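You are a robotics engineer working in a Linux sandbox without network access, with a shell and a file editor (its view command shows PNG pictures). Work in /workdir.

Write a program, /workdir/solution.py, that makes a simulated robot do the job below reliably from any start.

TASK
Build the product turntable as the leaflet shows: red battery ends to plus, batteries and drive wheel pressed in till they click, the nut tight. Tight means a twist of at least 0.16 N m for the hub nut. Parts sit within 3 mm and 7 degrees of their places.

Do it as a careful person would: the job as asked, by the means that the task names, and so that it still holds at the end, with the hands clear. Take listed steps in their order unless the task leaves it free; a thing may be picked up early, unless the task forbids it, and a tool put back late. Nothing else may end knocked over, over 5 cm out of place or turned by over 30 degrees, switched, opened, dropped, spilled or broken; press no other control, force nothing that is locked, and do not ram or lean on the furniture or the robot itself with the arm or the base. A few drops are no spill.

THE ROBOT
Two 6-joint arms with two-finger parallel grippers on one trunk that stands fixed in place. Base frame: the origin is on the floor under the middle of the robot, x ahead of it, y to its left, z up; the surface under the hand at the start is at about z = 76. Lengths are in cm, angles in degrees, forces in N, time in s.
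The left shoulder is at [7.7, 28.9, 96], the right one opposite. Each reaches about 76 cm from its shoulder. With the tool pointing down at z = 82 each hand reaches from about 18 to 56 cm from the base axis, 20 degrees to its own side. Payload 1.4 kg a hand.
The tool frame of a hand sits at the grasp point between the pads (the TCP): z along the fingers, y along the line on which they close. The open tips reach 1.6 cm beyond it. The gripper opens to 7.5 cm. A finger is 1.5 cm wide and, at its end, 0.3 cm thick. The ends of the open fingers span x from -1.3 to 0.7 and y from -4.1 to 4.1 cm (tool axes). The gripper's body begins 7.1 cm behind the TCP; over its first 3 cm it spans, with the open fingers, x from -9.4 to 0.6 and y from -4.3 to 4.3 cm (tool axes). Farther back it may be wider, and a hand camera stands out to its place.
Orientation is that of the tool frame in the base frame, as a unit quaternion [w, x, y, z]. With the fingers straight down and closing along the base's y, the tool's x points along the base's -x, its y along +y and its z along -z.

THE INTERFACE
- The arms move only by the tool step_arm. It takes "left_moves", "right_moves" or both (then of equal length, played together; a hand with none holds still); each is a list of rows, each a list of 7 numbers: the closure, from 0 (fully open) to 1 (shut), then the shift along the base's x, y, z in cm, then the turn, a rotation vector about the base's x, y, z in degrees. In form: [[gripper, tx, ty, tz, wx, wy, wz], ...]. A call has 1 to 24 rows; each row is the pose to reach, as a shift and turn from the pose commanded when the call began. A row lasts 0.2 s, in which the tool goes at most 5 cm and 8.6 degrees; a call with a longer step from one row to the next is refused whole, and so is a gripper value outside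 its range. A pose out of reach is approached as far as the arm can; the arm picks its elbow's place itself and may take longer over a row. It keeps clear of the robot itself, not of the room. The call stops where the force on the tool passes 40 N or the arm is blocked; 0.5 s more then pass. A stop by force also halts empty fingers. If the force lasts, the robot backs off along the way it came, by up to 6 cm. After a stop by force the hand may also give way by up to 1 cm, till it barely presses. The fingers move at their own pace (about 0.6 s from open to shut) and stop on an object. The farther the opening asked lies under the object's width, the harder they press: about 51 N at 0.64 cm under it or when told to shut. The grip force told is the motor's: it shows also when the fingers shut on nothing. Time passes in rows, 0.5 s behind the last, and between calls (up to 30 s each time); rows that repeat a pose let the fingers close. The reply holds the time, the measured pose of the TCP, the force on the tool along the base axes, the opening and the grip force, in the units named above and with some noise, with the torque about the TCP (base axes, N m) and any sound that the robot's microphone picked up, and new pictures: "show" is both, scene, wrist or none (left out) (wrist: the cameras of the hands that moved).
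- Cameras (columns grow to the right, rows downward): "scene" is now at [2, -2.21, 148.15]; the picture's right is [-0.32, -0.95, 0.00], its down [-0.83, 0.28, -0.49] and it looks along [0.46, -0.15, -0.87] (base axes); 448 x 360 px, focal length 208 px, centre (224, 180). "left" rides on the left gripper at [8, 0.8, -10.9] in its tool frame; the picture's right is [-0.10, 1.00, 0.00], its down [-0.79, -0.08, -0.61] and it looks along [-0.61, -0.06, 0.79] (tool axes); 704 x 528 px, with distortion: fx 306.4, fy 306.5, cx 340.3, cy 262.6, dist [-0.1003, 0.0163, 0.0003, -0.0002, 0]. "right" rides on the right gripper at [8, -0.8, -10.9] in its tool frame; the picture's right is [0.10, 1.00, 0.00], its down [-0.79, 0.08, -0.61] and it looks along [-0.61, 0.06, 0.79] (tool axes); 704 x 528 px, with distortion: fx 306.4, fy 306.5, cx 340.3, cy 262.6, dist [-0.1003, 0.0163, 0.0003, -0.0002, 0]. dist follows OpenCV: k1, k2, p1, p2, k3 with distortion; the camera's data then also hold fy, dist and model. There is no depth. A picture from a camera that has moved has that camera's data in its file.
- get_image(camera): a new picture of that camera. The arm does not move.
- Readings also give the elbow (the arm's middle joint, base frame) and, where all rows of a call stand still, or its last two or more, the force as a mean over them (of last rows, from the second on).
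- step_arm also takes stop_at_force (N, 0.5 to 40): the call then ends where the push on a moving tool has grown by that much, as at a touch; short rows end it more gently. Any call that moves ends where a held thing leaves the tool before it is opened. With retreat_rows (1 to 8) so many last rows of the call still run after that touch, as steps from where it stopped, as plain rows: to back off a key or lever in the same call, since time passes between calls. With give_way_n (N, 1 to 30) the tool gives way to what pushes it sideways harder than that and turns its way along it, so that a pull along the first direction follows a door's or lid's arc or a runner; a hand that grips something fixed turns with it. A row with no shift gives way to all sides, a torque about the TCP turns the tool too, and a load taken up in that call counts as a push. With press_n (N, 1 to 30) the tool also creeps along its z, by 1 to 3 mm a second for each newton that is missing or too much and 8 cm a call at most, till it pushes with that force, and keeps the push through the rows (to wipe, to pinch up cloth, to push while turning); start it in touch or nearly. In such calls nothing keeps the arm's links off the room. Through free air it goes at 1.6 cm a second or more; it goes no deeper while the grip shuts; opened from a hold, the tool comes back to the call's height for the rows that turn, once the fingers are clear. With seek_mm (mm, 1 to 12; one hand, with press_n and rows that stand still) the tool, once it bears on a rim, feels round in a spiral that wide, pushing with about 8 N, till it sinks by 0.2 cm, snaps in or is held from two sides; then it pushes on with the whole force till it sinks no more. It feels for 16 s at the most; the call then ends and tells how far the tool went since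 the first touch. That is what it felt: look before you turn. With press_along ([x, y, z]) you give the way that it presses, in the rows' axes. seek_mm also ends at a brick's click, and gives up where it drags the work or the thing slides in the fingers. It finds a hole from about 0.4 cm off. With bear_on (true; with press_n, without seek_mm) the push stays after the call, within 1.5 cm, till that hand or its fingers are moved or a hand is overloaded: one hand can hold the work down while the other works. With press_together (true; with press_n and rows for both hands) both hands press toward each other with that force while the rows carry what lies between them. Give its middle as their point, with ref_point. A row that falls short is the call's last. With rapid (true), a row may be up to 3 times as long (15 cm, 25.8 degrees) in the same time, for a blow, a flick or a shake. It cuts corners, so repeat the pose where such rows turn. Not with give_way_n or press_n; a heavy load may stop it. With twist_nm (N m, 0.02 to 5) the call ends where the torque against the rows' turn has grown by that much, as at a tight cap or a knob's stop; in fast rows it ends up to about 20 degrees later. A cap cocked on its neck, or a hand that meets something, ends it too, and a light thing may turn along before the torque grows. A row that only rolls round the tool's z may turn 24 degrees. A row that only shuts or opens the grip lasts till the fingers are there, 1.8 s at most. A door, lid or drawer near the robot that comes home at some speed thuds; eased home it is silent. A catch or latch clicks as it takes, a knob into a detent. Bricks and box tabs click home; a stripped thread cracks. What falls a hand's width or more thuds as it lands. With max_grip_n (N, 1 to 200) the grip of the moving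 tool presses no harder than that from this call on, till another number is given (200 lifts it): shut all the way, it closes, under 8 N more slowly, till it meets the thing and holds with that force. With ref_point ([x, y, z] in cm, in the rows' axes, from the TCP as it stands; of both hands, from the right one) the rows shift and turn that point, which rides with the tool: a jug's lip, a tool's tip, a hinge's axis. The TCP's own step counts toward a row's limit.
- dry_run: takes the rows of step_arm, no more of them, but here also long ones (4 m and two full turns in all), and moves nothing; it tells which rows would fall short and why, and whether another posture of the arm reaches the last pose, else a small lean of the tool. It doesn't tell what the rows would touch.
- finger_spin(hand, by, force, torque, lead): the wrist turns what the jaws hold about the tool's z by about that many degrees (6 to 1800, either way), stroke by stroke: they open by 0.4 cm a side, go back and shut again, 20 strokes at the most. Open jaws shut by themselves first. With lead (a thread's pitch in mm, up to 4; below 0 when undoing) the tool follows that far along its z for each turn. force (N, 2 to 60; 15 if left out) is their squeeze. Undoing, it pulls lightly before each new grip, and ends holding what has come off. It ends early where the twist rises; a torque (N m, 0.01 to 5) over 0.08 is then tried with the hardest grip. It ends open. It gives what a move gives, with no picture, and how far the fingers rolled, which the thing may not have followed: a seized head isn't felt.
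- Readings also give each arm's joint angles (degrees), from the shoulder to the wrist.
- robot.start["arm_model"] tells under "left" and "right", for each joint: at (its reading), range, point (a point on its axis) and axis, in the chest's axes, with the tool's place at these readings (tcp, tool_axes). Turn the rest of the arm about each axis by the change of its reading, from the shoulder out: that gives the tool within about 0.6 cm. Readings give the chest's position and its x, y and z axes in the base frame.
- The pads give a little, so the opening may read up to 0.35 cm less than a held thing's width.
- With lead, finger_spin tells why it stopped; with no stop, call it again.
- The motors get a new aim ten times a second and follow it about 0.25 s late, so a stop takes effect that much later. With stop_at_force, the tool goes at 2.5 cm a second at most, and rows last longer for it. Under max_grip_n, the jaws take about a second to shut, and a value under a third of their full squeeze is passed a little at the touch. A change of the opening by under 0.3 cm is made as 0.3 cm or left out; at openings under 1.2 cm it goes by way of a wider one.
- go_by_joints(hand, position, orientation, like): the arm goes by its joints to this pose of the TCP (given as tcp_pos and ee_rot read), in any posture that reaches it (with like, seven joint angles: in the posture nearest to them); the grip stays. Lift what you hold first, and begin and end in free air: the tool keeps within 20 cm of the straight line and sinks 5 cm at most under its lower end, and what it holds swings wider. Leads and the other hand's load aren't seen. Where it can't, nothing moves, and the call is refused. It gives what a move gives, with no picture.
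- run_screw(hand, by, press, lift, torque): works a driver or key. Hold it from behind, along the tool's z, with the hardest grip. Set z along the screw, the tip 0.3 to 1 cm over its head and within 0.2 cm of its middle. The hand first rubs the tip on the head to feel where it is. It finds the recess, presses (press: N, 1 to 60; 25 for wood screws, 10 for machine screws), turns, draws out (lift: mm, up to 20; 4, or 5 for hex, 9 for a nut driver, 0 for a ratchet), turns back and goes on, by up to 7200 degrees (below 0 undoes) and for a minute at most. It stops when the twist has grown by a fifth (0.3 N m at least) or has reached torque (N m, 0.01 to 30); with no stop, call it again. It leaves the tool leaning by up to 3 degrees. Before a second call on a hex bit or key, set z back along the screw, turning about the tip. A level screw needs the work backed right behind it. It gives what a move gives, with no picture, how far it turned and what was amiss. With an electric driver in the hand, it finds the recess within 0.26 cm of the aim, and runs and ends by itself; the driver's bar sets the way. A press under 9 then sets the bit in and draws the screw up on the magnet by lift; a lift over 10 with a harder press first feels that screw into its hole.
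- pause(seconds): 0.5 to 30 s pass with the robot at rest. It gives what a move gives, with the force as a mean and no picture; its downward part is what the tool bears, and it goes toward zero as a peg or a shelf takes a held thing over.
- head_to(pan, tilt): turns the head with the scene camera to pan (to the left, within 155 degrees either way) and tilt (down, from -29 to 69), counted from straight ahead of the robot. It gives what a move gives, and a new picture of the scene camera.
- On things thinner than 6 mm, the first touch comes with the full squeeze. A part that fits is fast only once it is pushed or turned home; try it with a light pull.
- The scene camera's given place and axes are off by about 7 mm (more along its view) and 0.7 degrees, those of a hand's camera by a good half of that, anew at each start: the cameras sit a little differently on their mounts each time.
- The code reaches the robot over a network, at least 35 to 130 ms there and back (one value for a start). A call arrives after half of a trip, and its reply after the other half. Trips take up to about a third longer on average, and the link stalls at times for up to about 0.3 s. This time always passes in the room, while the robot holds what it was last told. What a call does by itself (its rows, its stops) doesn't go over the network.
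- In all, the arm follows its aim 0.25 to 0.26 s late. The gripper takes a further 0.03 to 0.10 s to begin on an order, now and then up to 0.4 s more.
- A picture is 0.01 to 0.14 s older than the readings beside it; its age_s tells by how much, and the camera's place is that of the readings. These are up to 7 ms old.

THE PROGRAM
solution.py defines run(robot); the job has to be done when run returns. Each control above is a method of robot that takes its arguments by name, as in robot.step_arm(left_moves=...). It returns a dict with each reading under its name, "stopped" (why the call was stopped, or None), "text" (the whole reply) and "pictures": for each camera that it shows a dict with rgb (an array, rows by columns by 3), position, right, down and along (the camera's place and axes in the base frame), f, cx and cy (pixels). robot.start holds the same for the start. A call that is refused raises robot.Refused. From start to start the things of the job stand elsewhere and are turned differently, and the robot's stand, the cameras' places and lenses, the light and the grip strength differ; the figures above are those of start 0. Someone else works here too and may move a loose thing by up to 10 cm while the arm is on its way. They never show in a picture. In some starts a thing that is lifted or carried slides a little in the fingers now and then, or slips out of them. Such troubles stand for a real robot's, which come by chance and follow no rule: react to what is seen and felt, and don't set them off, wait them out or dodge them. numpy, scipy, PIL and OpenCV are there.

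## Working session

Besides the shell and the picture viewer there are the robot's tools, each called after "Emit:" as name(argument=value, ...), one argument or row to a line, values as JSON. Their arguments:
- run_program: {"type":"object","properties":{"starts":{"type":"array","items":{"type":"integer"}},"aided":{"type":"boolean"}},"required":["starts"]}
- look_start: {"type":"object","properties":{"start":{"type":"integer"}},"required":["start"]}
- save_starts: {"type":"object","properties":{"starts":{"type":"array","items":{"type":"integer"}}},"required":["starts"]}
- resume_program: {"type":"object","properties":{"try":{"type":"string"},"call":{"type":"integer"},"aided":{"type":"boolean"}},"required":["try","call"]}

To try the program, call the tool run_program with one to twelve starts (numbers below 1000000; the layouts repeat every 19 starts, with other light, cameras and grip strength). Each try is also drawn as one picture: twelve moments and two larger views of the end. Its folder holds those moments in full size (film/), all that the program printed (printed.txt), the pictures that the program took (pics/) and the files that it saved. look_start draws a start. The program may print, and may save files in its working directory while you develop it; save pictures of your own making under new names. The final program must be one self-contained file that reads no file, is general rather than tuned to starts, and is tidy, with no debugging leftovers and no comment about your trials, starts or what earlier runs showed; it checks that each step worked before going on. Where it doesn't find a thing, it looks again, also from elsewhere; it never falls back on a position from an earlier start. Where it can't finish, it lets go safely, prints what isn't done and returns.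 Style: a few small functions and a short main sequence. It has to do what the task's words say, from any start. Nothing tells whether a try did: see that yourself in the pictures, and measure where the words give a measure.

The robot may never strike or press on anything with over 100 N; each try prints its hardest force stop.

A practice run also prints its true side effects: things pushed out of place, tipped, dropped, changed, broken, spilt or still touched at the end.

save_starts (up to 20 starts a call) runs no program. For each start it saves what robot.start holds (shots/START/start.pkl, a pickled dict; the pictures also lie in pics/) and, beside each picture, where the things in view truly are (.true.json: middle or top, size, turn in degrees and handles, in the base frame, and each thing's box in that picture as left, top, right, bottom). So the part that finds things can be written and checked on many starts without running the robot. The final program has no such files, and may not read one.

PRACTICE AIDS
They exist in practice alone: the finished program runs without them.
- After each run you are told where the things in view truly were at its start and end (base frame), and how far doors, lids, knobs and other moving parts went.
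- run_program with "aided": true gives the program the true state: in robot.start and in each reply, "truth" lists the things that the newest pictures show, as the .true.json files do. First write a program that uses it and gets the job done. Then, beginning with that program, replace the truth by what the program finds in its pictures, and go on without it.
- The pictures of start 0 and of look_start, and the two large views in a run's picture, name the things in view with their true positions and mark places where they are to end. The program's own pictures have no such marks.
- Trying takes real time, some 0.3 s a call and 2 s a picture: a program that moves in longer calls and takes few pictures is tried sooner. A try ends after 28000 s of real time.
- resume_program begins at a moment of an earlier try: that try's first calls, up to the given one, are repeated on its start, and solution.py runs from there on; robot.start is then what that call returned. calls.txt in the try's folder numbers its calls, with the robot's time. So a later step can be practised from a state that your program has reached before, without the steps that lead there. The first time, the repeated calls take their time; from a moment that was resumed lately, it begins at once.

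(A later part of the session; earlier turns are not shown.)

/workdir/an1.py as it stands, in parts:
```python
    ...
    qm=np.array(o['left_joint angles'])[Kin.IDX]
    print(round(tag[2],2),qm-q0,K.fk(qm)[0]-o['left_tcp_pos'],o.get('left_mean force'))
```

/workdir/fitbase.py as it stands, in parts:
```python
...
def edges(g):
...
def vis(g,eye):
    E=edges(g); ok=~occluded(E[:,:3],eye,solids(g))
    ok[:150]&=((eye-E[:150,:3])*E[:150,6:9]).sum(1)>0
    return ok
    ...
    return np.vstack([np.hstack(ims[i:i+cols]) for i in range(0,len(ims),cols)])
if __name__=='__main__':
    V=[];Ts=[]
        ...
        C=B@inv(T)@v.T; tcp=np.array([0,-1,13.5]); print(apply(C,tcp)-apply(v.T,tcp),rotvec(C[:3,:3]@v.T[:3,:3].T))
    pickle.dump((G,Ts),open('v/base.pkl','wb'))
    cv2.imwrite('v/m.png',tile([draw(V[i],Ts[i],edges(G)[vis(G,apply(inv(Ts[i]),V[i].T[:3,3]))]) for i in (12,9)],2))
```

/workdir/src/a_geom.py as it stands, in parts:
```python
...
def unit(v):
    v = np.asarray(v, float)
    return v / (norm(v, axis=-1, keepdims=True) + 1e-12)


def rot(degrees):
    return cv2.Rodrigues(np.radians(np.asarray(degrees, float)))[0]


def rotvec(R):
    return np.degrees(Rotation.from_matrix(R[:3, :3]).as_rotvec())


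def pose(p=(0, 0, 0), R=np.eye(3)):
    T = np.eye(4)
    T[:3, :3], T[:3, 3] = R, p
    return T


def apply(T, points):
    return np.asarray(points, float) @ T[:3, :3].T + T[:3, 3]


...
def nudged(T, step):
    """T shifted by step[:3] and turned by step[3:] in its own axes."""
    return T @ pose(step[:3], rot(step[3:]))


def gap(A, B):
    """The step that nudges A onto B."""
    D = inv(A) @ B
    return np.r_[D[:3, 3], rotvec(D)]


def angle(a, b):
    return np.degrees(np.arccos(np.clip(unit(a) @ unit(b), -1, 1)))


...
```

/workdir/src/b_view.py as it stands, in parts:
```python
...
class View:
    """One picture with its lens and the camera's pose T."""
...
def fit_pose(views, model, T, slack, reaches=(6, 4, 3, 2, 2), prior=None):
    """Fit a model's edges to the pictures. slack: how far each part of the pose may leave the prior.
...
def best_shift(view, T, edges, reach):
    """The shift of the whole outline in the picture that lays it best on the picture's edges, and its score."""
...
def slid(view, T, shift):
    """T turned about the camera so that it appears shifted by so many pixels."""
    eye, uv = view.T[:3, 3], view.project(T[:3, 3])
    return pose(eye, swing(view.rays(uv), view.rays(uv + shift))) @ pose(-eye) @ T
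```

Emit:
run_program(
  starts=[16],
)

```text
start 16: the program ran to its end; ended at 151 s after 90 calls; force stops 0; side effects: none; picture: runs/007_start16/film.png
truly, at the start (base frame, cm): turntable base middle [34.5, 2.7, 80.7], turned -91.0 degrees; roller middle [48.4, 19.2, 77.8], turned -179.0 degrees; roller middle [29.5, 12.0, 77.7], turned -93.0 degrees; roller middle [36.1, 15.0, 78.5], turned 136.0 degrees; motor middle [50.9, 24.5, 78.4], turned -101.0 degrees; platter middle [39.5, -24.4, 78.2], turned 114.0 degrees; plinth middle [47.2, -2.4, 78.9], turned -179.0 degrees; battery middle [47.1, 4.4, 77.5], turned -163.0 degrees; battery middle [22.4, 28.2, 77.5], turned -170.0 degrees; drive wheel middle [35.4, 25.8, 77.3], turned -91.0 degrees; hub nut middle [42.7, 26.7, 77.5], turned -174.0 degrees; birch work board middle [36.5, 0.4, 76.4], turned -91.0 degrees; ribbed parts board middle [35.8, 17.7, 77.2], turned -91.0 degrees; demonstration ear block middle [51.5, 53.4, 78.1], turned -90.0 degrees; turntable leaflet middle [69.2, 16.1, 89.3], turned -79.0 degrees
truly, at the end (base frame, cm): turntable base middle [34.7, 2.8, 80.7], turned -91.0 degrees; roller middle [48.4, 19.2, 77.8], turned -179.0 degrees; roller middle [29.5, 12.0, 77.7], turned -72.0 degrees; roller middle [36.1, 15.0, 78.5], turned 136.0 degrees; motor middle [50.9, 24.5, 78.4], turned -101.0 degrees; platter middle [39.5, -24.4, 78.2], turned 114.0 degrees; plinth middle [47.2, -2.4, 78.9], turned -179.0 degrees; battery middle [47.1, 4.4, 77.5], turned -163.0 degrees; battery middle [22.4, 28.2, 77.5], turned -170.0 degrees; drive wheel middle [35.4, 25.8, 77.3], turned -91.0 degrees; birch work board middle [36.5, 0.4, 76.4], turned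 -91.0 degrees; ribbed parts board middle [35.8, 17.7, 77.2], turned -91.0 degrees; table tripod middle [55.1, -52.8, 94.2], turned -90.0 degrees; pocket camera middle [55.0, -55.1, 109.4], turned -112.0 degrees; turntable leaflet middle [69.2, 16.1, 89.3], turned -79.0 degrees; camera swivel arm middle [55.6, -53.5, 114.3], turned to -0.0 degrees (shut -90.0, open 90.0)
truly, parts that move: camera swivel arm turns from -90 (shut) to 90 (open) degrees: -0 at the start, -0 to -0 on the way, -0 at the end
 [ 0.13 -0.73  1.23 -0.61  0.2   0.02] [0.21 0.54 0.42 0.36 0.36 0.3 ]
1 fast [ 0.95 -0.27  2.71] [-0.07 -0.23 -0.27  0.09 -0.1  -0.08] [ 0.32  1.12 -0.53 -0.1   0.52  0.32]
1 fast [ 0.45 -1.67  1.91] [ 0.13  0.07 -0.57  0.29 -0.    0.22] [ 0.27  1.36 -0.49 -0.15  0.44  0.26]
1 fast [-0.15 -1.17 -1.69] [ 0.13  0.37 -0.27 -0.01  0.1   0.12] [ 0.37  1.34 -0.12  0.03  0.44  0.43]
   down [-0.45  0.93 -4.09]
   down [-0.55  1.23 -8.39]
   down [ -0.25   1.13 -11.59]
dq down [-0.    0.89  1.3  -2.19 -0.   -0.  ]
2 dither [-1.06  0.88 -0.43] [-0.06 -0.22  0.41 -0.18  0.06  0.28]
2 dither2 [-0.46  0.98 -0.53] [-0.06 -0.02  0.01  0.12 -0.04 -0.22]
2 slow [-0.86  1.68  0.77] [-0.06 -0.32  0.21  0.22  0.16 -0.02] [0.21 0.54 0.42 0.36 0.36 0.3 ]
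2 slow [-0.56 -0.02 -0.63] [ 0.04  0.08 -0.09  0.12 -0.04 -0.02] [0.19 0.8  0.22 0.51 0.49 0.32]
2 slow [ 0.14 -1.02  0.17] [ 0.14  0.28 -0.49  0.32  0.06  0.08] [0.23 0.75 0.17 0.5  0.46 0.31]
2 slow [0.14 0.88 0.77] [-0.06 -0.42  0.31 -0.18  0.06 -0.12] [0.34 0.54 0.48 0.69 0.5  0.36]
2 fast [-1.86 -0.42 -0.03] [ 0.34 -0.02  0.01  0.12  0.26  0.38] [0.21 0.54 0.42 0.36 0.36 0.3 ]
2 fast [ 1.64 -1.52  1.87] [-0.06  0.28 -0.79  0.52 -0.04 -0.12] [0.51 0.6  0.33 0.42 0.57 0.63]
2 fast [-1.06  0.68 -1.13] [ 0.14 -0.32  0.71 -0.58  0.16  0.08] [0.49 0.36 1.01 0.87 0.54 0.56]
2 fast [0.24 1.48 0.67] [-0.26 -0.12  0.01  0.22 -0.24 -0.12] [0.58 0.6  0.46 0.41 0.66 0.61]
   down [ 0.04  0.68 -4.33]
   down [ 0.44  0.88 -8.03]
   down [  0.44   0.78 -11.73]
2 dither [-1.48  0.5  -0.57] [ 0.08 -0.1   0.2  -0.   -0.01 -0.11]
2 dither2 [ 0.32  0.   -0.87] [-0.02  0.2  -0.   -0.1  -0.01 -0.11]
2 slow [0.12 1.1  0.03] [-0.02 -0.   -0.    0.2   0.29 -0.21] [0.21 0.54 0.42 0.36 0.36 0.3 ]
2 slow [-1.08 -0.1  -0.37] [ 0.28 -0.3   0.4  -0.3   0.19  0.39] [0.22 0.53 0.42 0.51 0.59 0.16]
2 slow [-0.58 -0.8   0.43] [ 0.18 -0.   -0.1   0.1   0.09  0.09] [0.39 0.74 0.08 0.21 0.74 0.41]
2 slow [ 0.42 -0.9   0.23] [-0.02  0.3  -0.5   0.4  -0.11 -0.01] [0.55 0.75 0.15 0.28 0.81 0.5 ]
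2 fast [-0.78  0.5   1.23] [ 0.18 -0.1  -0.2   0.5   0.19  0.09] [0.21 0.54 0.42 0.36 0.36 0.3 ]
2 fast [-0.28 -0.6   0.03] [ 0.18 -0.1   0.1  -0.2   0.09  0.09] [0.31 0.63 0.54 0.73 0.5  0.32]
2 fast [ 0.92  0.4  -0.57] [-0.12  0.3  -0.3   0.2  -0.01 -0.01] [0.43 0.74 0.4  0.53 0.57 0.37]
2 fast [-0.88 -0.5  -0.77] [ 0.18  0.2  -0.1  -0.    0.09  0.29] [0.29 0.5  0.6  0.66 0.56 0.32]
   down [ 0.22  0.3  -4.27]
   down [ 0.42  0.8  -7.27]
   down [  0.62   0.9  -10.87]
```

```bash
cd /workdir && cut -c1-75 runs/007_start16/printed.txt | head -58; cat > an2.py <<'E'
exec(open('fitbase.py').read().split("if __name__")[0])
G,_=pickle.load(open('v/base.pkl','rb'))
B=pose([34.5,2.7,76.8],rot(Z*-91))
for ci in (0,2):
  for it in range(4):
    o,p=pickle.load(open(f'runs/007_start16/rep{ci}_{it}.pkl','rb')); v=View(p['left'])
    cv2.fillPoly(v.hidden,[np.array([[262,217],[272,235],[272,400],[430,400],[418,205],[430,205],[590,370],[500,528],[220,528],[120,360]])],1)
    mod=lambda eye: edges(G)[vis(G,eye)]
    sh,sc=best_shift(v,B,mod(apply(inv(B),v.T[:3,3])),24)
    T,q=fit_pose([v],mod,slid(v,B,sh),[1,1,1,3,3,3])
    C=B@inv(T)@v.T; tcp=np.array([0,-1,13.5]); print(round(q,2),10*(apply(C,tcp)-apply(v.T,tcp)),rotvec(C[:3,:3]@v.T[:3,:3].T), v.T[:3,3]*10, o['left_tcp_pos'])
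E
python3 an2.py
```

```text
dq down [-0.    0.62  1.34 -1.96 -0.   -0.  ]
0 dither [-0.47 -0.53 -1.81] [ 0.11  0.17  0.24 -0.24 -0.02  0.24]
0 dither2 [-0.97  1.17 -3.21] [ 0.01  0.27  0.44 -0.24  0.08  0.04]
0 slow [-0.27  0.87  1.29] [ 0.11 -0.23  0.04  0.26  0.48  0.04] [0.21 0.54
0 slow [-0.57  0.17  0.79] [ 0.01 -0.53  0.54 -0.34 -0.22  0.24] [0.31 0.69
0 slow [-1.27 -0.53 -1.01] [0.21 0.07 0.04 0.06 0.18 0.04] [ 0.24  1.1  -0.
0 slow [0.83 0.67 0.99] [-0.09  0.27 -0.56  0.66  0.08  0.04] [ 0.45  1.04 
0 fast [-2.07 -0.23  3.19] [ 0.31 -0.83  0.54 -0.04  0.38  0.34] [0.21 0.54
0 fast [-0.27 -0.03 -1.71] [-0.09  0.17  0.04 -0.14 -0.22 -0.16] [ 0.49  1.
0 fast [ 1.23 -0.13  0.09] [ 0.01  0.27 -0.46  0.26  0.18 -0.06] [ 0.44  1.
0 fast [-1.07  0.67 -1.41] [ 0.01 -0.03  0.44 -0.24 -0.12  0.04] [0.43 0.9 
   down [-0.97  1.67 -5.21]
   down [ 0.03  0.87 -6.71]
   down [ 0.83 -0.33 -9.91]
0 dither [-0.98  0.24 -0.59] [0.08 0.01 0.18 0.02 0.14 0.17]
0 dither2 [-1.38  1.24  1.01] [-0.02 -0.69  0.78 -0.28 -0.06  0.07]
0 slow [-1.98  2.14  1.91] [ 0.08 -0.69  0.58  0.12  0.24  0.17] [0.21 0.54
0 slow [ 0.62  0.04 -0.29] [-0.02  0.11 -0.12 -0.08  0.14  0.07] [ 0.24  1.
0 slow [-0.08 -1.26  0.31] [ 0.08  0.21 -0.42  0.32 -0.06  0.17] [ 0.23  1.
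0 slow [-1.18 -0.86 -1.29] [ 0.28  0.01  0.38 -0.38  0.04 -0.23] [0.31 0.93
0 fast [-1.18  0.44  1.91] [ 0.08 -0.59  0.48 -0.08  0.14  0.17] [0.21 0.54
0 fast [ 0.52  0.14 -0.89] [ 0.08 -0.09  0.28 -0.38  0.24  0.17] [0.29 1.  
0 fast [ 0.22 -1.16  0.91] [ 0.08  0.31 -0.82  0.62 -0.16 -0.23] [ 0.31  1.
0 fast [0.02 0.44 1.11] [-0.02 -0.09 -0.12  0.22  0.04  0.17] [0.37 0.85 0.
   down [ 0.02  0.84 -5.09]
   down [-0.48  1.14 -8.39]
   down [ -0.28   0.94 -12.69]
dq down [-0.    0.4   1.61 -2.01 -0.   -0.  ]
1 dither [-0.95  0.75 -1.34] [ 0.04 -0.05  0.32 -0.14  0.12 -0.02]
1 dither2 [ 0.45  0.35 -0.94] [-0.06 -0.25  0.62 -0.64 -0.08 -0.12]
1 slow [-0.95 -0.65  2.66] [ 0.24 -0.35 -0.08  0.26  0.52  0.28] [0.21 0.54
1 slow [-0.05 -0.75  0.76] [ 0.14  0.05 -0.18  0.16  0.02 -0.02] [0.42 0.87
1 slow [ 0.15 -0.65 -2.14] [ 0.04 -0.05  0.52 -0.64 -0.08 -0.12] [0.49 0.79
1 slow [-0.35  0.95  3.16] [-0.16 -0.25 -0.28  0.56 -0.08 -0.02] [0.52 0.79
1 fast [-0.95 -1.15  1.46] [ 0.24 -0.75  0.92 -0.74  0.32  0.18] [0.21 0.54
1 fast [-1.05 -0.95  1.76] [ 0.14 -0.35  0.22  0.06 -0.08  0.08] [ 0.42  1.
1 fast [ 0.25 -0.55  2.26] [-0.06 -0.15 -0.28  0.26 -0.08  0.18] [ 0.51  1.
1 fast [0.85 0.05 1.26] [ 0.04  0.05 -0.38  0.26  0.22 -0.22] [ 0.51  1.43 
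   down [-0.65  1.95 -7.44]
   down [  0.35   1.45 -11.54]
   down [  0.25   1.55 -14.64]
1 dither [1.05 0.23 1.21] [-0.07 -0.23  0.13 -0.21  0.1  -0.08]
1 dither2 [-1.65  0.73 -3.59] [ 0.03  0.27  0.23 -0.01 -0.1   0.02]
1 slow [-0.95  0.33  0.51] [ 0.03 -0.53  0.83 -0.51  0.1  -0.08] [0.21 0.54
1 slow [ 0.35 -0.27  0.51] [ 0.13  0.17 -0.37  0.29  0.2  -0.18] [ 0.26  0.
1 slow [-1.75  0.33 -1.09] [-0.07 -0.23  0.73 -0.31 -0.3   0.42] [0.34 0.79
1 slow [ 0.15 -0.47  3.21] [ 0.13 -0.33 -0.17  0.19  0.4   0.22] [ 0.28  0.
1 fast [-2.25  0.73  0.31] [ 0.13 -0.73  1.23 -0.61  0.2   0.02] [0.21 0.54
1 fast [ 0.95 -0.27  2.71] [-0.07 -0.23 -0.27  0.09 -0.1  -0.08] [ 0.32  1.
1 fast [ 0.45 -1.67  1.91] [ 0.13  0.07 -0.57  0.29 -0.    0.22] [ 0.27  1.
1 fast [-0.15 -1.17 -1.69] [ 0.13  0.37 -0.27 -0.01  0.1   0.12] [ 0.37  1.
   down [-0.45  0.93 -4.09]
   down [-0.55  1.23 -8.39]
   down [ -0.25   1.13 -11.59]
dq down [-0.    0.89  1.3  -2.19 -0.   -0.  ]
2 dither [-1.06  0.88 -0.43] [-0.06 -0.22  0.41 -0.18  0.06  0.28]
2 dither2 [-0.46  0.98 -0.53] [-0.06 -0.02  0.01  0.12 -0.04 -0.22]
2 slow [-0.86  1.68  0.77] [-0.06 -0.32  0.21  0.22  0.16 -0.02] [0.21 0.54
0.95 [ 2.36 -1.92  1.63] [ 0.23 -0.61 -1.23] [279.9 106.  981.6] [34.48, 5.99, 87.23]
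0.95 [ 2.44 -2.41  1.49] [ 0.18 -0.66 -1.23] [283.5 107.2 977.3] [34.66, 6.01, 86.74]
0.95 [ 2.28 -2.16  1.35] [ 0.19 -0.6  -1.23] [284.  106.1 979. ] [34.81, 6.0, 86.92]
0.96 [ 2.52 -2.47  1.65] [ 0.18 -0.68 -1.23] [282.1 107.1 976.9] [34.58, 6.08, 86.77]
0.92 [-3.05 -4.34  2.72] [ 0.21 -0.6  -1.29] [307.3 171.  964. ] [29.9, 7.22, 87.17]
0.93 [-3.23 -4.27  2.67] [ 0.18 -0.61 -1.31] [311.2 170.4 965.3] [30.25, 7.11, 87.36]
0.93 [-3.17 -4.17  2.75] [ 0.21 -0.6  -1.26] [307.6 172.3 962.4] [29.98, 7.33, 87.06]
0.92 [-2.91 -4.19  2.79] [ 0.22 -0.61 -1.24] [309.2 173.1 963.9] [30.11, 7.41, 87.24]
```

```bash
cd /workdir
cat > src/c_chain.py <<'E'


# ---------------------------------------------------------------- the arms

class Chain:
    """Forward and inverse kinematics of one arm: a turn, three parallel pitches, a wrist yaw and a roll."""

    def __init__(self, start, side):
        model, chest = start["arm_model"][side], np.array(start["chest position"])
        self.rest, self.limits = np.array(model["at"])[JOINTS], np.array(model["range"])[JOINTS]
        self.points, self.axes = np.array(model["point"])[JOINTS] + chest, unit(np.array(model["axis"])[JOINTS])
        self.tool = pose(model["tcp"] + chest, Rotation.from_matrix(np.array(model["tool_axes"]).T).as_matrix())
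        self.foot = self.points[0]
        wrist = self.points[5] + self.axes[5] * ((self.points[4] - self.points[5]) @ self.axes[5])
        self.wrist_in_tool = apply(inv(self.tool), wrist)
        self.axes_in_tool = self.axes @ self.tool[:3, :3]
        out = np.cross(self.axes[1], Z)
        self.bearing = np.arctan2(out[1], out[0])
        self.links = np.diff([0] + [p[2] + 1j * ((p - self.foot) @ out) for p in (*self.points[1:4], wrist)])
        self.yaw_axis = self.axes[4, 2] + 1j * (self.axes[4] @ out)
        self.hand = np.sign(self.axes[4] @ np.cross(self.axes[1], self.axes[5]))

    def frames(self, q):
        T, result = np.eye(4), []
        for point, axis, turn in zip(self.points, self.axes, q - self.rest):
            R = rot(axis * turn)
            T = T @ pose(point - R @ point, R)
            result.append(T)
        return result

    def forward(self, q):
        return self.frames(q)[-1] @ self.tool

    def inverse(self, T):
        """Joint angles for a tool pose, and how many degrees they stay off the limits and off a stretched elbow."""
        wrist = apply(T, self.wrist_in_tool) - self.foot * [1, 1, 0]
        out, roll_axis = unit(wrist * [1, 1, 0]), T[:3, :3] @ self.axes_in_tool[5]
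        across = np.cross(Z, out)
        yaw_axis = self.hand * unit(np.cross(across, roll_axis))
        pitch = np.angle((yaw_axis[2] + 1j * (yaw_axis @ out)) / self.yaw_axis)
        shoulder, upper, fore, hand = self.links
        span = wrist[2] + 1j * (wrist @ out) - hand * np.exp(1j * pitch) - shoulder
        cosine = (abs(span) ** 2 - abs(upper) ** 2 - abs(fore) ** 2) / (2 * abs(upper * fore))
        bend = np.arccos(np.clip(cosine, -1, 1))
        elbow = bend - np.angle(fore / upper)
        lift = np.angle(span / (upper + fore * np.exp(1j * elbow)))
        turn = np.angle(np.exp(1j * (np.arctan2(out[1], out[0]) - self.bearing))) * self.axes[0, 2]
        yaw = -self.hand * (np.arcsin(roll_axis @ across) - np.arcsin(self.axes[5] @ self.axes[1]))
        carried = T[:3, :3] @ self.axes_in_tool[4]
        roll = np.arctan2(np.cross(yaw_axis, carried) @ roll_axis, yaw_axis @ carried)
        q = self.rest + np.degrees([turn, lift, elbow, pitch - lift - elbow, yaw, roll])
        q[5] = (q[5] + 180) % 360 - 180
        room = min((q - self.limits[:, 0]).min(), (self.limits[:, 1] - q).min(), np.degrees(bend) - 14)
        return q, room
E
cat > t1.py <<'E'
import pickle,time
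JOINTS=[0,1,3,4,5,6]
exec(open('src/a_geom.py').read()+open('src/c_chain.py').read())
np.set_printoptions(suppress=True,precision=2,linewidth=170)
for s in (0,6):
  d=pickle.load(open(f'shots/{s}/start.pkl','rb'))
  for side in ('left','right'):
    C=Chain(d,side); print(C.wrist_in_tool,abs(C.links))
    for q in ([20,30,70,50,110,-80],[-40,-10,130,10,60,100]):
        t=time.time(); r=C.inverse(C.forward(np.array(q,float))); print(r,time.time()-t)
E
python3 t1.py
```

```text
[ -4.4   -0.   -16.63] [96.01 26.4  25.22  7.4 ]
(array([ 20.,  30.,  70.,  50., 110., -80.]), np.float64(37.99945740939705)) 0.0009050369262695312
(array([-40., -10., 130.,  10.,  60., 100.]), np.float64(18.001538017054315)) 0.0008611679077148438
[ -4.41  -0.   -16.63] [96.01 26.4  25.23  7.4 ]
(array([ 20.,  30.,  70.,  50., 110., -80.]), np.float64(37.99998585340256)) 0.0003376007080078125
(array([-40.  , -10.01, 130.  ,  10.01,  60.  , 100.  ]), np.float64(17.998253426913266)) 0.00024271011352539062
[ -4.4    0.01 -16.63] [96.02 26.4  25.22  7.41]
(array([ 20.,  30.,  70.,  50., 110., -80.]), np.float64(37.997501058375136)) 0.00035190582275390625
(array([-40., -10., 130.,  10.,  60., 100.]), np.float64(18.00088118213955)) 0.0002548694610595703
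[ -4.41  -0.   -16.62] [96.02 26.4  25.22  7.41]
(array([ 20.,  30.,  70.,  50., 110., -80.]), np.float64(37.99768212085962)) 0.00025582313537597656
(array([-40.  , -10.  , 130.  ,   9.99,  60.  , 100.  ]), np.float64(18.00038287743604)) 0.0002803802490234375
```

```bash
cd /workdir && cat > lib1.py <<'E'
import pickle
JOINTS=[0,1,3,4,5,6]
np.set_printoptions(suppress=True,precision=2,linewidth=170)
DOWN=np.diag([-1.,1.,-1.])
def down(yaw=0,pitch=0): return rot([0,0,yaw])@rot([0,pitch,0])@DOWN
class A1:
    def __init__(s,robot,side):
        s.r=robot; s.side=side; s.C=Chain(robot.start,side); s.g=0.; s.take(robot.start); s.aim=s.T
    def take(s,o):
        s.o=o; q=o[s.side+'_ee_rot']; s.T=pose(o[s.side+'_tcp_pos'],Rotation.from_quat([*q[1:],q[0]]).as_matrix()); s.q=np.array(o[s.side+'_joint angles'])[JOINTS]
        s.F=np.array(o[s.side+'_ft_force']); s.w=o[s.side+'_width']
    def rows(s,Ts): return [[float(x) for x in (s.g,*(T[:3,3]-s.aim[:3,3]),*rotvec(T[:3,:3]@s.aim[:3,:3].T))] for T in Ts]
    def play(s,Ts,**k):
        for i in range(0,len(Ts),20):
            o=s.r.step_arm(**{s.side+'_moves':s.rows(Ts[i:i+20])},**k); s.take(o)
            if o['stopped'] or 'out of reach' in o['text']:
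                s.aim=s.T; print('STOP',o['stopped'],[l for l in o['text'].split('\n') if 'reach' in l]); return False
            s.aim=Ts[i:i+20][-1]
        return True
    def go(s,T,**k):
        q1,m=s.C.inverse(T); q0,_=s.C.inverse(s.aim)
        if m<4: return False
        n=1
        while True:
            Ts=[s.C.forward(q0+(q1-q0)*i/n) for i in range(n+1)]
            G=np.array([gap(a,b) for a,b in zip(Ts,Ts[1:])])
            if norm(G[:,:3],axis=1).max()<3.5 and norm(G[:,3:],axis=1).max()<8: break
            n+=1
        if 'short' in s.r.dry_run(**{s.side+'_moves':s.rows([T])})['text']: return False
        return s.play(Ts[1:]+[T],**k)
    def line(s,T,step=1.,hold=0,**k):
        g=gap(s.aim,T); n=int(np.ceil(max(norm(g[:3])/step,norm(g[3:])/6,1)))
        return s.play([nudged(s.aim,g*(i+1)/n) for i in range(n)]+[T]*hold,**k)
    def grip(s,g,**k):
        s.g=g; return s.play([s.aim]*2,**k)
    def snap(s,name):
        o=s.r.get_image(camera=s.side)
        pickle.dump(dict(pic=o['pictures'][s.side],q=s.q,T=s.T,w=s.w,side=s.side,truth=o.get('truth')),open(name+'.pkl','wb'))
        return o
    def cam_at(s,target,dist,yaw,tilt):
        R=down(yaw,37.6-tilt); sg=1 if s.side=='left' else -1
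        return pose(np.array(target)-R@np.array([-.61,-.06*sg,.79])*dist-R@np.array([8,.8*sg,-10.9]),R)
def thing(o,name): return [t for t in o['truth'] if t['name']==name]
E
cat > ex.py <<'E'
def run(robot):
    L,R=A1(robot,'left'),A1(robot,'right')
    B=np.array(thing(robot.start,'turntable base')[0]['centre']); B[2]=78.5
    pickle.dump({k:v for k,v in robot.start.items() if k!='pictures'},open('start.pkl','wb'))
    park={L:pose([26,45,98],down()),R:pose([26,-45,98],down())}
    for A in (L,R): A.go(park[A])
    o=robot.head_to(pan=float(np.degrees(np.arctan2(B[1],B[0]))),tilt=60); pickle.dump(o,open('scene.pkl','wb'))
    for A,sg in ((L,1),(R,-1)):
        y=B[1]+sg*16
        for i,(dx,z,p,g) in enumerate(((-8,96,0,0.),(2,95,-15,.5),(10,93,-30,1.))):
            A.g=g
            x=min(B[0]+dx,54+dx/2)
            ok=A.go(pose([max(x,27),y,z],down(-sg*15,p)))
            if ok: A.grip(g); A.snap(f'{A.side}_s{i}')
        A.g=0.
        rad=np.degrees(np.arctan2(B[1]-30*sg,B[0]-6)); n=0
        for i,(yaw,tilt,d) in enumerate([(0,37,29),(0,60,33),(50,45,29),(90,37,27),(90,55,31),(-50,45,29),(-90,37,27),(-90,55,31),(0,50,40),(0,25,26)]):
            T=A.cam_at(B+[0,0,3],d-3,rad+yaw,tilt); T[2,3]=max(T[2,3],89)
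            if A.go(T): A.snap(f'{A.side}_b{i}'); n+=1
        print(A.side,n)
        A.go(park[A])
E
cat src/a_geom.py src/b_view.py src/c_chain.py lib1.py ex.py > solution.py
```

```text
(no output)
```

Emit:
run_program(
  starts=[16,0,1,3,10,12],
  aided=true,
)

```text
start 16: the program ran to its end; ended at 81 s after 90 calls; force stops 0; side effects: none; picture: runs/008_start16/film.png
truly, at the start (base frame, cm): turntable base middle [34.5, 2.7, 80.7], turned -91.0 degrees; roller middle [48.4, 19.2, 77.8], turned -179.0 degrees; roller middle [29.5, 12.0, 77.7], turned -93.0 degrees; roller middle [36.1, 15.0, 78.5], turned 136.0 degrees; motor middle [50.9, 24.5, 78.4], turned -101.0 degrees; platter middle [39.5, -24.4, 78.2], turned 114.0 degrees; plinth middle [47.2, -2.4, 78.9], turned -179.0 degrees; battery middle [47.1, 4.4, 77.5], turned -163.0 degrees; battery middle [22.4, 28.2, 77.5], turned -170.0 degrees; drive wheel middle [35.4, 25.8, 77.3], turned -91.0 degrees; hub nut middle [42.7, 26.7, 77.5], turned -174.0 degrees; birch work board middle [36.5, 0.4, 76.4], turned -91.0 degrees; ribbed parts board middle [35.8, 17.7, 77.2], turned -91.0 degrees; demonstration ear block middle [51.5, 53.4, 78.1], turned -90.0 degrees; turntable leaflet middle [69.2, 16.1, 89.3], turned -79.0 degrees
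truly, at the end (base frame, cm): turntable base middle [34.5, 2.7, 80.7], turned -91.0 degrees; roller middle [48.4, 19.2, 77.8], turned -179.0 degrees; roller middle [29.5, 12.0, 77.7], turned -93.0 degrees; roller middle [36.1, 15.0, 78.5], turned 136.0 degrees; motor middle [50.9, 24.5, 78.4], turned -101.0 degrees; platter middle [39.5, -24.4, 78.2], turned 114.0 degrees; plinth middle [47.2, -2.4, 78.9], turned -179.0 degrees; battery middle [47.1, 4.4, 77.5], turned -163.0 degrees; battery middle [22.4, 28.2, 77.5], turned -170.0 degrees; drive wheel middle [35.4, 25.8, 77.3], turned -91.0 degrees; hub nut middle [42.7, 26.7, 77.5], turned -174.0 degrees; table tripod middle [55.1, -52.8, 94.2], turned -90.0 degrees; mobile phone middle [50.3, -60.5, 108.4], turned -112.0 degrees; demonstration ear block middle [51.5, 53.4, 78.1], turned -90.0 degrees; ribbed parts board middle [35.8, 17.7, 77.2], turned -91.0 degrees; camera cable middle [66.4, -48.1, 89.2]
truly, parts that move: camera swivel arm turns from -90 (shut) to 90 (open) degrees: -0 at the start, -0 to -0 on the way, -0 at the end; right mouse button slides from 0 (shut) to 1 (open) mm: -0 at the start, -0 to -0 on the way, -0 at the end; mouse wheel turns from 0 (shut) to 360 (open) degrees: -0 at the start, -0 to -0 on the way, -0 at the end
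left 10
right 9

start 0: the program ran to its end; ended at 64 s after 72 calls; force stops 0; side effects: none; picture: runs/008_start0/film.png
truly, at the start (base frame, cm): turntable base middle [41.5, -11.7, 80.7], turned -91.0 degrees; roller middle [29.9, 8.8, 77.8], turned -118.0 degrees; roller middle [36.4, 0.4, 78.4], turned -101.0 degrees; roller middle [43.0, 1.8, 78.5], turned 127.0 degrees; motor middle [44.8, 13.9, 78.4], turned -25.0 degrees; platter middle [37.9, -41.4, 78.2], turned 21.0 degrees; plinth middle [54.5, -5.6, 78.9], turned 80.0 degrees; battery middle [55.4, -23.7, 77.5], turned 148.0 degrees; battery middle [55.0, -13.6, 77.5], turned 97.0 degrees; drive wheel middle [40.2, 10.5, 77.3], turned 69.0 degrees; hub nut middle [51.3, 13.8, 77.5], turned -80.0 degrees; ribbed parts board middle [42.6, 3.3, 77.2], turned -91.0 degrees; birch work board middle [43.4, -14.0, 76.4], turned -91.0 degrees; table tripod middle [60.1, -67.8, 94.2], turned -90.0 degrees; mobile phone middle [55.3, -75.5, 108.4], turned -112.0 degrees; demonstration ear block middle [56.5, 38.4, 78.1], turned -90.0 degrees
truly, at the end (base frame, cm): turntable base middle [41.5, -11.7, 80.7], turned -91.0 degrees; roller middle [29.9, 8.8, 77.8], turned -118.0 degrees; roller middle [36.4, 0.4, 78.4], turned -101.0 degrees; roller middle [43.0, 1.8, 78.5], turned 127.0 degrees; motor middle [44.8, 13.9, 78.4], turned -25.0 degrees; platter middle [37.9, -41.4, 78.2], turned 21.0 degrees; plinth middle [54.5, -5.6, 78.9], turned 80.0 degrees; battery middle [55.4, -23.7, 77.5], turned 148.0 degrees; battery middle [55.0, -13.6, 77.5], turned 97.0 degrees; drive wheel middle [40.2, 10.5, 77.3], turned 69.0 degrees; hub nut middle [51.3, 13.8, 77.5],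 turned -80.0 degrees; demonstration ear block middle [56.5, 38.4, 78.1], turned -90.0 degrees; table tripod middle [60.1, -67.8, 94.2], turned -90.0 degrees; birch work board middle [43.4, -14.0, 76.4], turned -91.0 degrees; mobile phone middle [55.3, -75.5, 108.4], turned -112.0 degrees; pocket camera middle [60.0, -70.1, 109.4], turned -112.0 degrees
truly, parts that move: camera swivel arm turns from -90 (shut) to 90 (open) degrees: -0 at the start, -0 to -0 on the way, -0 at the end; right mouse button slides from 0 (shut) to 1 (open) mm: -0 at the start, -0 to -0 on the way, -0 at the end
left 3
right 10

start 1: the program ran to its end; ended at 74 s after 82 calls; force stops 0; side effects: none; picture: runs/008_start1/film.png
truly, at the start (base frame, cm): turntable base middle [30.7, -9.4, 80.7], turned 77.0 degrees; roller middle [54.2, -14.7, 76.9], turned -163.0 degrees; roller middle [35.2, 12.4, 77.8], turned 112.0 degrees; roller middle [36.7, 6.1, 78.4], turned 87.0 degrees; motor middle [47.7, 15.0, 78.4], turned 77.0 degrees; platter middle [34.3, -30.7, 78.2], turned -179.0 degrees; plinth middle [51.4, -21.6, 78.9], turned 88.0 degrees; battery middle [34.0, 18.8, 77.3], turned 107.0 degrees; battery middle [41.7, 5.0, 78.3], turned -70.0 degrees; drive wheel middle [39.9, 15.1, 77.3], turned 142.0 degrees; hub nut middle [47.6, -2.0, 77.5], turned 108.0 degrees; ribbed parts board middle [36.2, 7.1, 77.2], turned -90.0 degrees; birch work board middle [37.2, -10.2, 76.4], turned -90.0 degrees
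truly, at the end (base frame, cm): turntable base middle [30.7, -9.4, 80.7], turned 77.0 degrees; roller middle [54.2, -14.7, 76.9], turned -163.0 degrees; roller middle [35.2, 12.4, 77.8], turned 112.0 degrees; roller middle [36.7, 6.1, 78.4], turned 87.0 degrees; motor middle [47.7, 15.0, 78.4], turned 77.0 degrees; platter middle [34.3, -30.7, 78.2], turned -179.0 degrees; plinth middle [51.4, -21.6, 78.9], turned 88.0 degrees; battery middle [34.0, 18.8, 77.3], turned 107.0 degrees; battery middle [41.7, 5.0, 78.3], turned -70.0 degrees; drive wheel middle [39.9, 15.1, 77.3], turned 142.0 degrees; hub nut middle [47.6, -2.0, 77.5], turned 108.0 degrees; demonstration ear block middle [51.5, 43.4, 78.1], turned -90.0 degrees; table tripod middle [55.1, -62.8, 94.2], turned -90.0 degrees; mobile phone middle [50.3, -70.5, 108.4], turned -112.0 degrees; pocket camera middle [55.0, -65.1, 109.4], turned -112.0 degrees; camera swivel arm middle [55.6, -63.5, 114.3], turned to -0.0 degrees (shut -90.0, open 90.0)
truly, parts that move: camera swivel arm turns from -90 (shut) to 90 (open) degrees: -0 at the start, -0 to -0 on the way, -0 at the end; right mouse button slides from 0 (shut) to 1 (open) mm: -0 at the start, -0 to -0 on the way, -0 at the end; mouse wheel turns from 0 (shut) to 360 (open) degrees: -0 at the start, -0 to -0 on the way, -0 at the end; camera head turns from -45 (shut) to 45 (open) degrees: -0 at the start, -0 to -0 on the way, -0 at the end
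left 7
right 9

start 3: the program ran to its end; ended at 59 s after 65 calls; force stops 0; side effects: none; picture: runs/008_start3/film.png
truly, at the start (base frame, cm): turntable base middle [41.8, -16.1, 80.7], turned -169.0 degrees; roller middle [59.0, -13.9, 77.8], turned -65.0 degrees; roller middle [50.7, 9.1, 77.7], turned 172.0 degrees; roller middle [42.3, -6.7, 77.8], turned -2.0 degrees; motor middle [29.7, -2.0, 77.2], turned 86.0 degrees; platter middle [43.1, -41.1, 78.2], turned -112.0 degrees; plinth middle [61.8, -27.4, 78.9], turned 143.0 degrees; battery middle [59.9, -6.0, 77.5], turned 150.0 degrees; battery middle [38.9, 13.1, 77.5], turned -168.0 degrees; drive wheel middle [46.0, 11.3, 77.3], turned -90.0 degrees; hub nut middle [58.2, 11.4, 77.5], turned 1.0 degrees; ribbed parts board middle [46.5, 3.2, 77.2], turned -90.0 degrees; birch work board middle [47.5, -14.0, 76.4], turned -90.0 degrees; demonstration ear block middle [61.5, 38.4, 78.1], turned -90.0 degrees
truly, at the end (base frame, cm): turntable base middle [41.8, -16.1, 80.7], turned -169.0 degrees; roller middle [50.7, 9.1, 77.7], turned 172.0 degrees; roller middle [42.3, -6.7, 77.8], turned -2.0 degrees; motor middle [29.7, -2.0, 77.2], turned 86.0 degrees; platter middle [43.1, -41.1, 78.2], turned -112.0 degrees; plinth middle [61.8, -27.4, 78.9], turned 143.0 degrees; battery middle [59.9, -6.0, 77.5], turned 150.0 degrees; battery middle [38.9, 13.1, 77.5], turned -168.0 degrees; drive wheel middle [46.0, 11.3, 77.3], turned -90.0 degrees; hub nut middle [58.2, 11.4, 77.5], turned 1.0 degrees; demonstration ear block middle [61.5, 38.4, 78.1], turned -90.0 degrees; birch work board middle [47.5, -14.0, 76.4], turned -90.0 degrees
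truly, parts that move: right mouse button slides from 0 (shut) to 1 (open) mm: -0 at the start, -0 to -0 on the way, -0 at the end; mouse wheel turns from 0 (shut) to 360 (open) degrees: -0 at the start, -0 to -0 on the way, -0 at the end
left 2
right 10

start 10: the program ran to its end; ended at 39 s after 39 calls; force stops 0; side effects: none; picture: runs/008_start10/film.png
truly, at the start (base frame, cm): turntable base middle [51.8, 2.8, 80.7], turned -86.0 degrees; roller middle [51.2, 13.2, 77.7], turned -17.0 degrees; roller middle [55.6, 24.5, 77.8], turned -50.0 degrees; motor middle [46.3, 31.5, 77.2], turned 2.0 degrees; platter middle [46.5, -23.6, 78.2], turned -43.0 degrees; plinth middle [66.7, -9.6, 78.9], turned -8.0 degrees; battery middle [38.5, 2.2, 77.3], turned 19.0 degrees; battery middle [66.6, 4.0, 77.5], turned 31.0 degrees; drive wheel middle [50.8, 25.9, 77.3], turned -86.0 degrees; hub nut middle [37.9, 9.4, 76.9], turned 70.0 degrees; birch work board middle [54.0, 0.7, 76.4], turned -86.0 degrees; ribbed parts board middle [51.9, 17.8, 77.2], turned -86.0 degrees
truly, at the end (base frame, cm): turntable base middle [51.8, 2.8, 80.7], turned -86.0 degrees; roller middle [68.7, 18.1, 76.9], turned 80.0 degrees; roller middle [51.2, 13.2, 77.7], turned -17.0 degrees; roller middle [55.6, 24.5, 77.8], turned -50.0 degrees; motor middle [46.3, 31.5, 77.2], turned 2.0 degrees; platter middle [46.5, -23.6, 78.2], turned -43.0 degrees; plinth middle [66.7, -9.6, 78.9], turned -8.0 degrees; battery middle [38.5, 2.2, 77.3], turned 19.0 degrees; battery middle [66.6, 4.0, 77.5], turned 31.0 degrees; drive wheel middle [50.8, 25.9, 77.3], turned -86.0 degrees; hub nut middle [37.9, 9.4, 76.9], turned 70.0 degrees; mobile phone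 middle [65.3, -60.4, 108.4], turned -112.0 degrees; ribbed parts board middle [51.9, 17.8, 77.2], turned -86.0 degrees; table tripod middle [70.1, -52.7, 94.2], turned -90.0 degrees
truly, parts that move: right mouse button slides from 0 (shut) to 1 (open) mm: -0 at the start, -0 to -0 on the way, -0 at the end; mouse wheel turns from 0 (shut) to 360 (open) degrees: -0 at the start, -0 to -0 on the way, -0 at the end
left 4
right 2

start 12: the program ran to its end; ended at 79 s after 84 calls; force stops 0; side effects: none; picture: runs/008_start12/film.png
truly, at the start (base frame, cm): turntable base middle [34.4, -8.7, 80.7], turned -91.0 degrees; roller middle [23.1, 3.6, 77.8], turned 18.0 degrees; roller middle [36.1, 4.0, 78.5], turned -29.0 degrees; roller middle [28.8, 12.3, 77.7], turned 163.0 degrees; motor middle [22.6, -1.0, 78.4], turned -61.0 degrees; platter middle [40.6, -35.4, 78.2], turned -141.0 degrees; plinth middle [51.6, -12.2, 78.8], turned 117.0 degrees; battery middle [49.9, 9.1, 77.5], turned 2.0 degrees; battery middle [49.2, 1.8, 77.5], turned 98.0 degrees; drive wheel middle [39.2, 12.6, 77.3], turned 167.0 degrees; hub nut middle [22.5, 19.0, 76.7], turned 60.0 degrees; birch work board middle [36.3, -11.0, 76.4], turned -91.0 degrees; ribbed parts board middle [35.8, 6.3, 77.2], turned -91.0 degrees; turntable leaflet middle [69.3, -5.9, 89.3], turned -83.0 degrees
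truly, at the end (base frame, cm): turntable base middle [34.4, -8.7, 80.7], turned -91.0 degrees; roller middle [23.1, 3.6, 77.8], turned 18.0 degrees; roller middle [36.1, 4.0, 78.5], turned -29.0 degrees; roller middle [28.8, 12.3, 77.7], turned 163.0 degrees; motor middle [22.6, -1.0, 78.4], turned -61.0 degrees; platter middle [40.6, -35.4, 78.2], turned -141.0 degrees; plinth middle [51.6, -12.2, 78.8], turned 117.0 degrees; battery middle [49.9, 9.1, 77.5], turned 2.0 degrees; battery middle [49.2, 1.8, 77.5], turned 98.0 degrees; drive wheel middle [39.2, 12.6, 77.3], turned 167.0 degrees; hub nut middle [22.5, 19.0, 76.7], turned 60.0 degrees; demonstration ear block middle [51.5, 43.4, 78.1], turned -90.0 degrees; table tripod middle [55.1, -62.8, 94.2], turned -90.0 degrees; mobile phone middle [50.3, -70.5, 108.4], turned -112.0 degrees; pocket camera middle [55.0, -65.1, 109.4], turned -112.0 degrees; camera swivel arm middle [55.6, -63.5, 114.3], turned to -0.0 degrees (shut -90.0, open 90.0)
truly, parts that move: camera swivel arm turns from -90 (shut) to 90 (open) degrees: -0 at the start, -0 to -0 on the way, -0 at the end; right mouse button slides from 0 (shut) to 1 (open) mm: -0 at the start, -0 to -0 on the way, -0 at the end
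left 7
right 10
```

```bash
cd /workdir; ls runs; tail -n 5 runs/*/printed.txt | tail -30 | cut -c1-200
```

```text
002_start6
003_start6
004_start16
005_start16
006_start16
007_start16
008_start0
008_start1
008_start10
008_start12
008_start16
008_start3
==> runs/007_start16/printed.txt <==
2 fast [ 0.92  0.4  -0.57] [-0.12  0.3  -0.3   0.2  -0.01 -0.01] [0.43 0.74 0.4  0.53 0.57 0.37]
2 fast [-0.88 -0.5  -0.77] [ 0.18  0.2  -0.1  -0.    0.09  0.29] [0.29 0.5  0.6  0.66 0.56 0.32]
   down [ 0.22  0.3  -4.27]
   down [ 0.42  0.8  -7.27]
   down [  0.62   0.9  -10.87]

==> runs/008_start0/printed.txt <==
left 3
right 10

==> runs/008_start1/printed.txt <==
left 7
right 9

==> runs/008_start10/printed.txt <==
left 4
right 2

==> runs/008_start12/printed.txt <==
left 7
right 10

==> runs/008_start16/printed.txt <==
left 10
right 9

==> runs/008_start3/printed.txt <==
left 2
right 10
```

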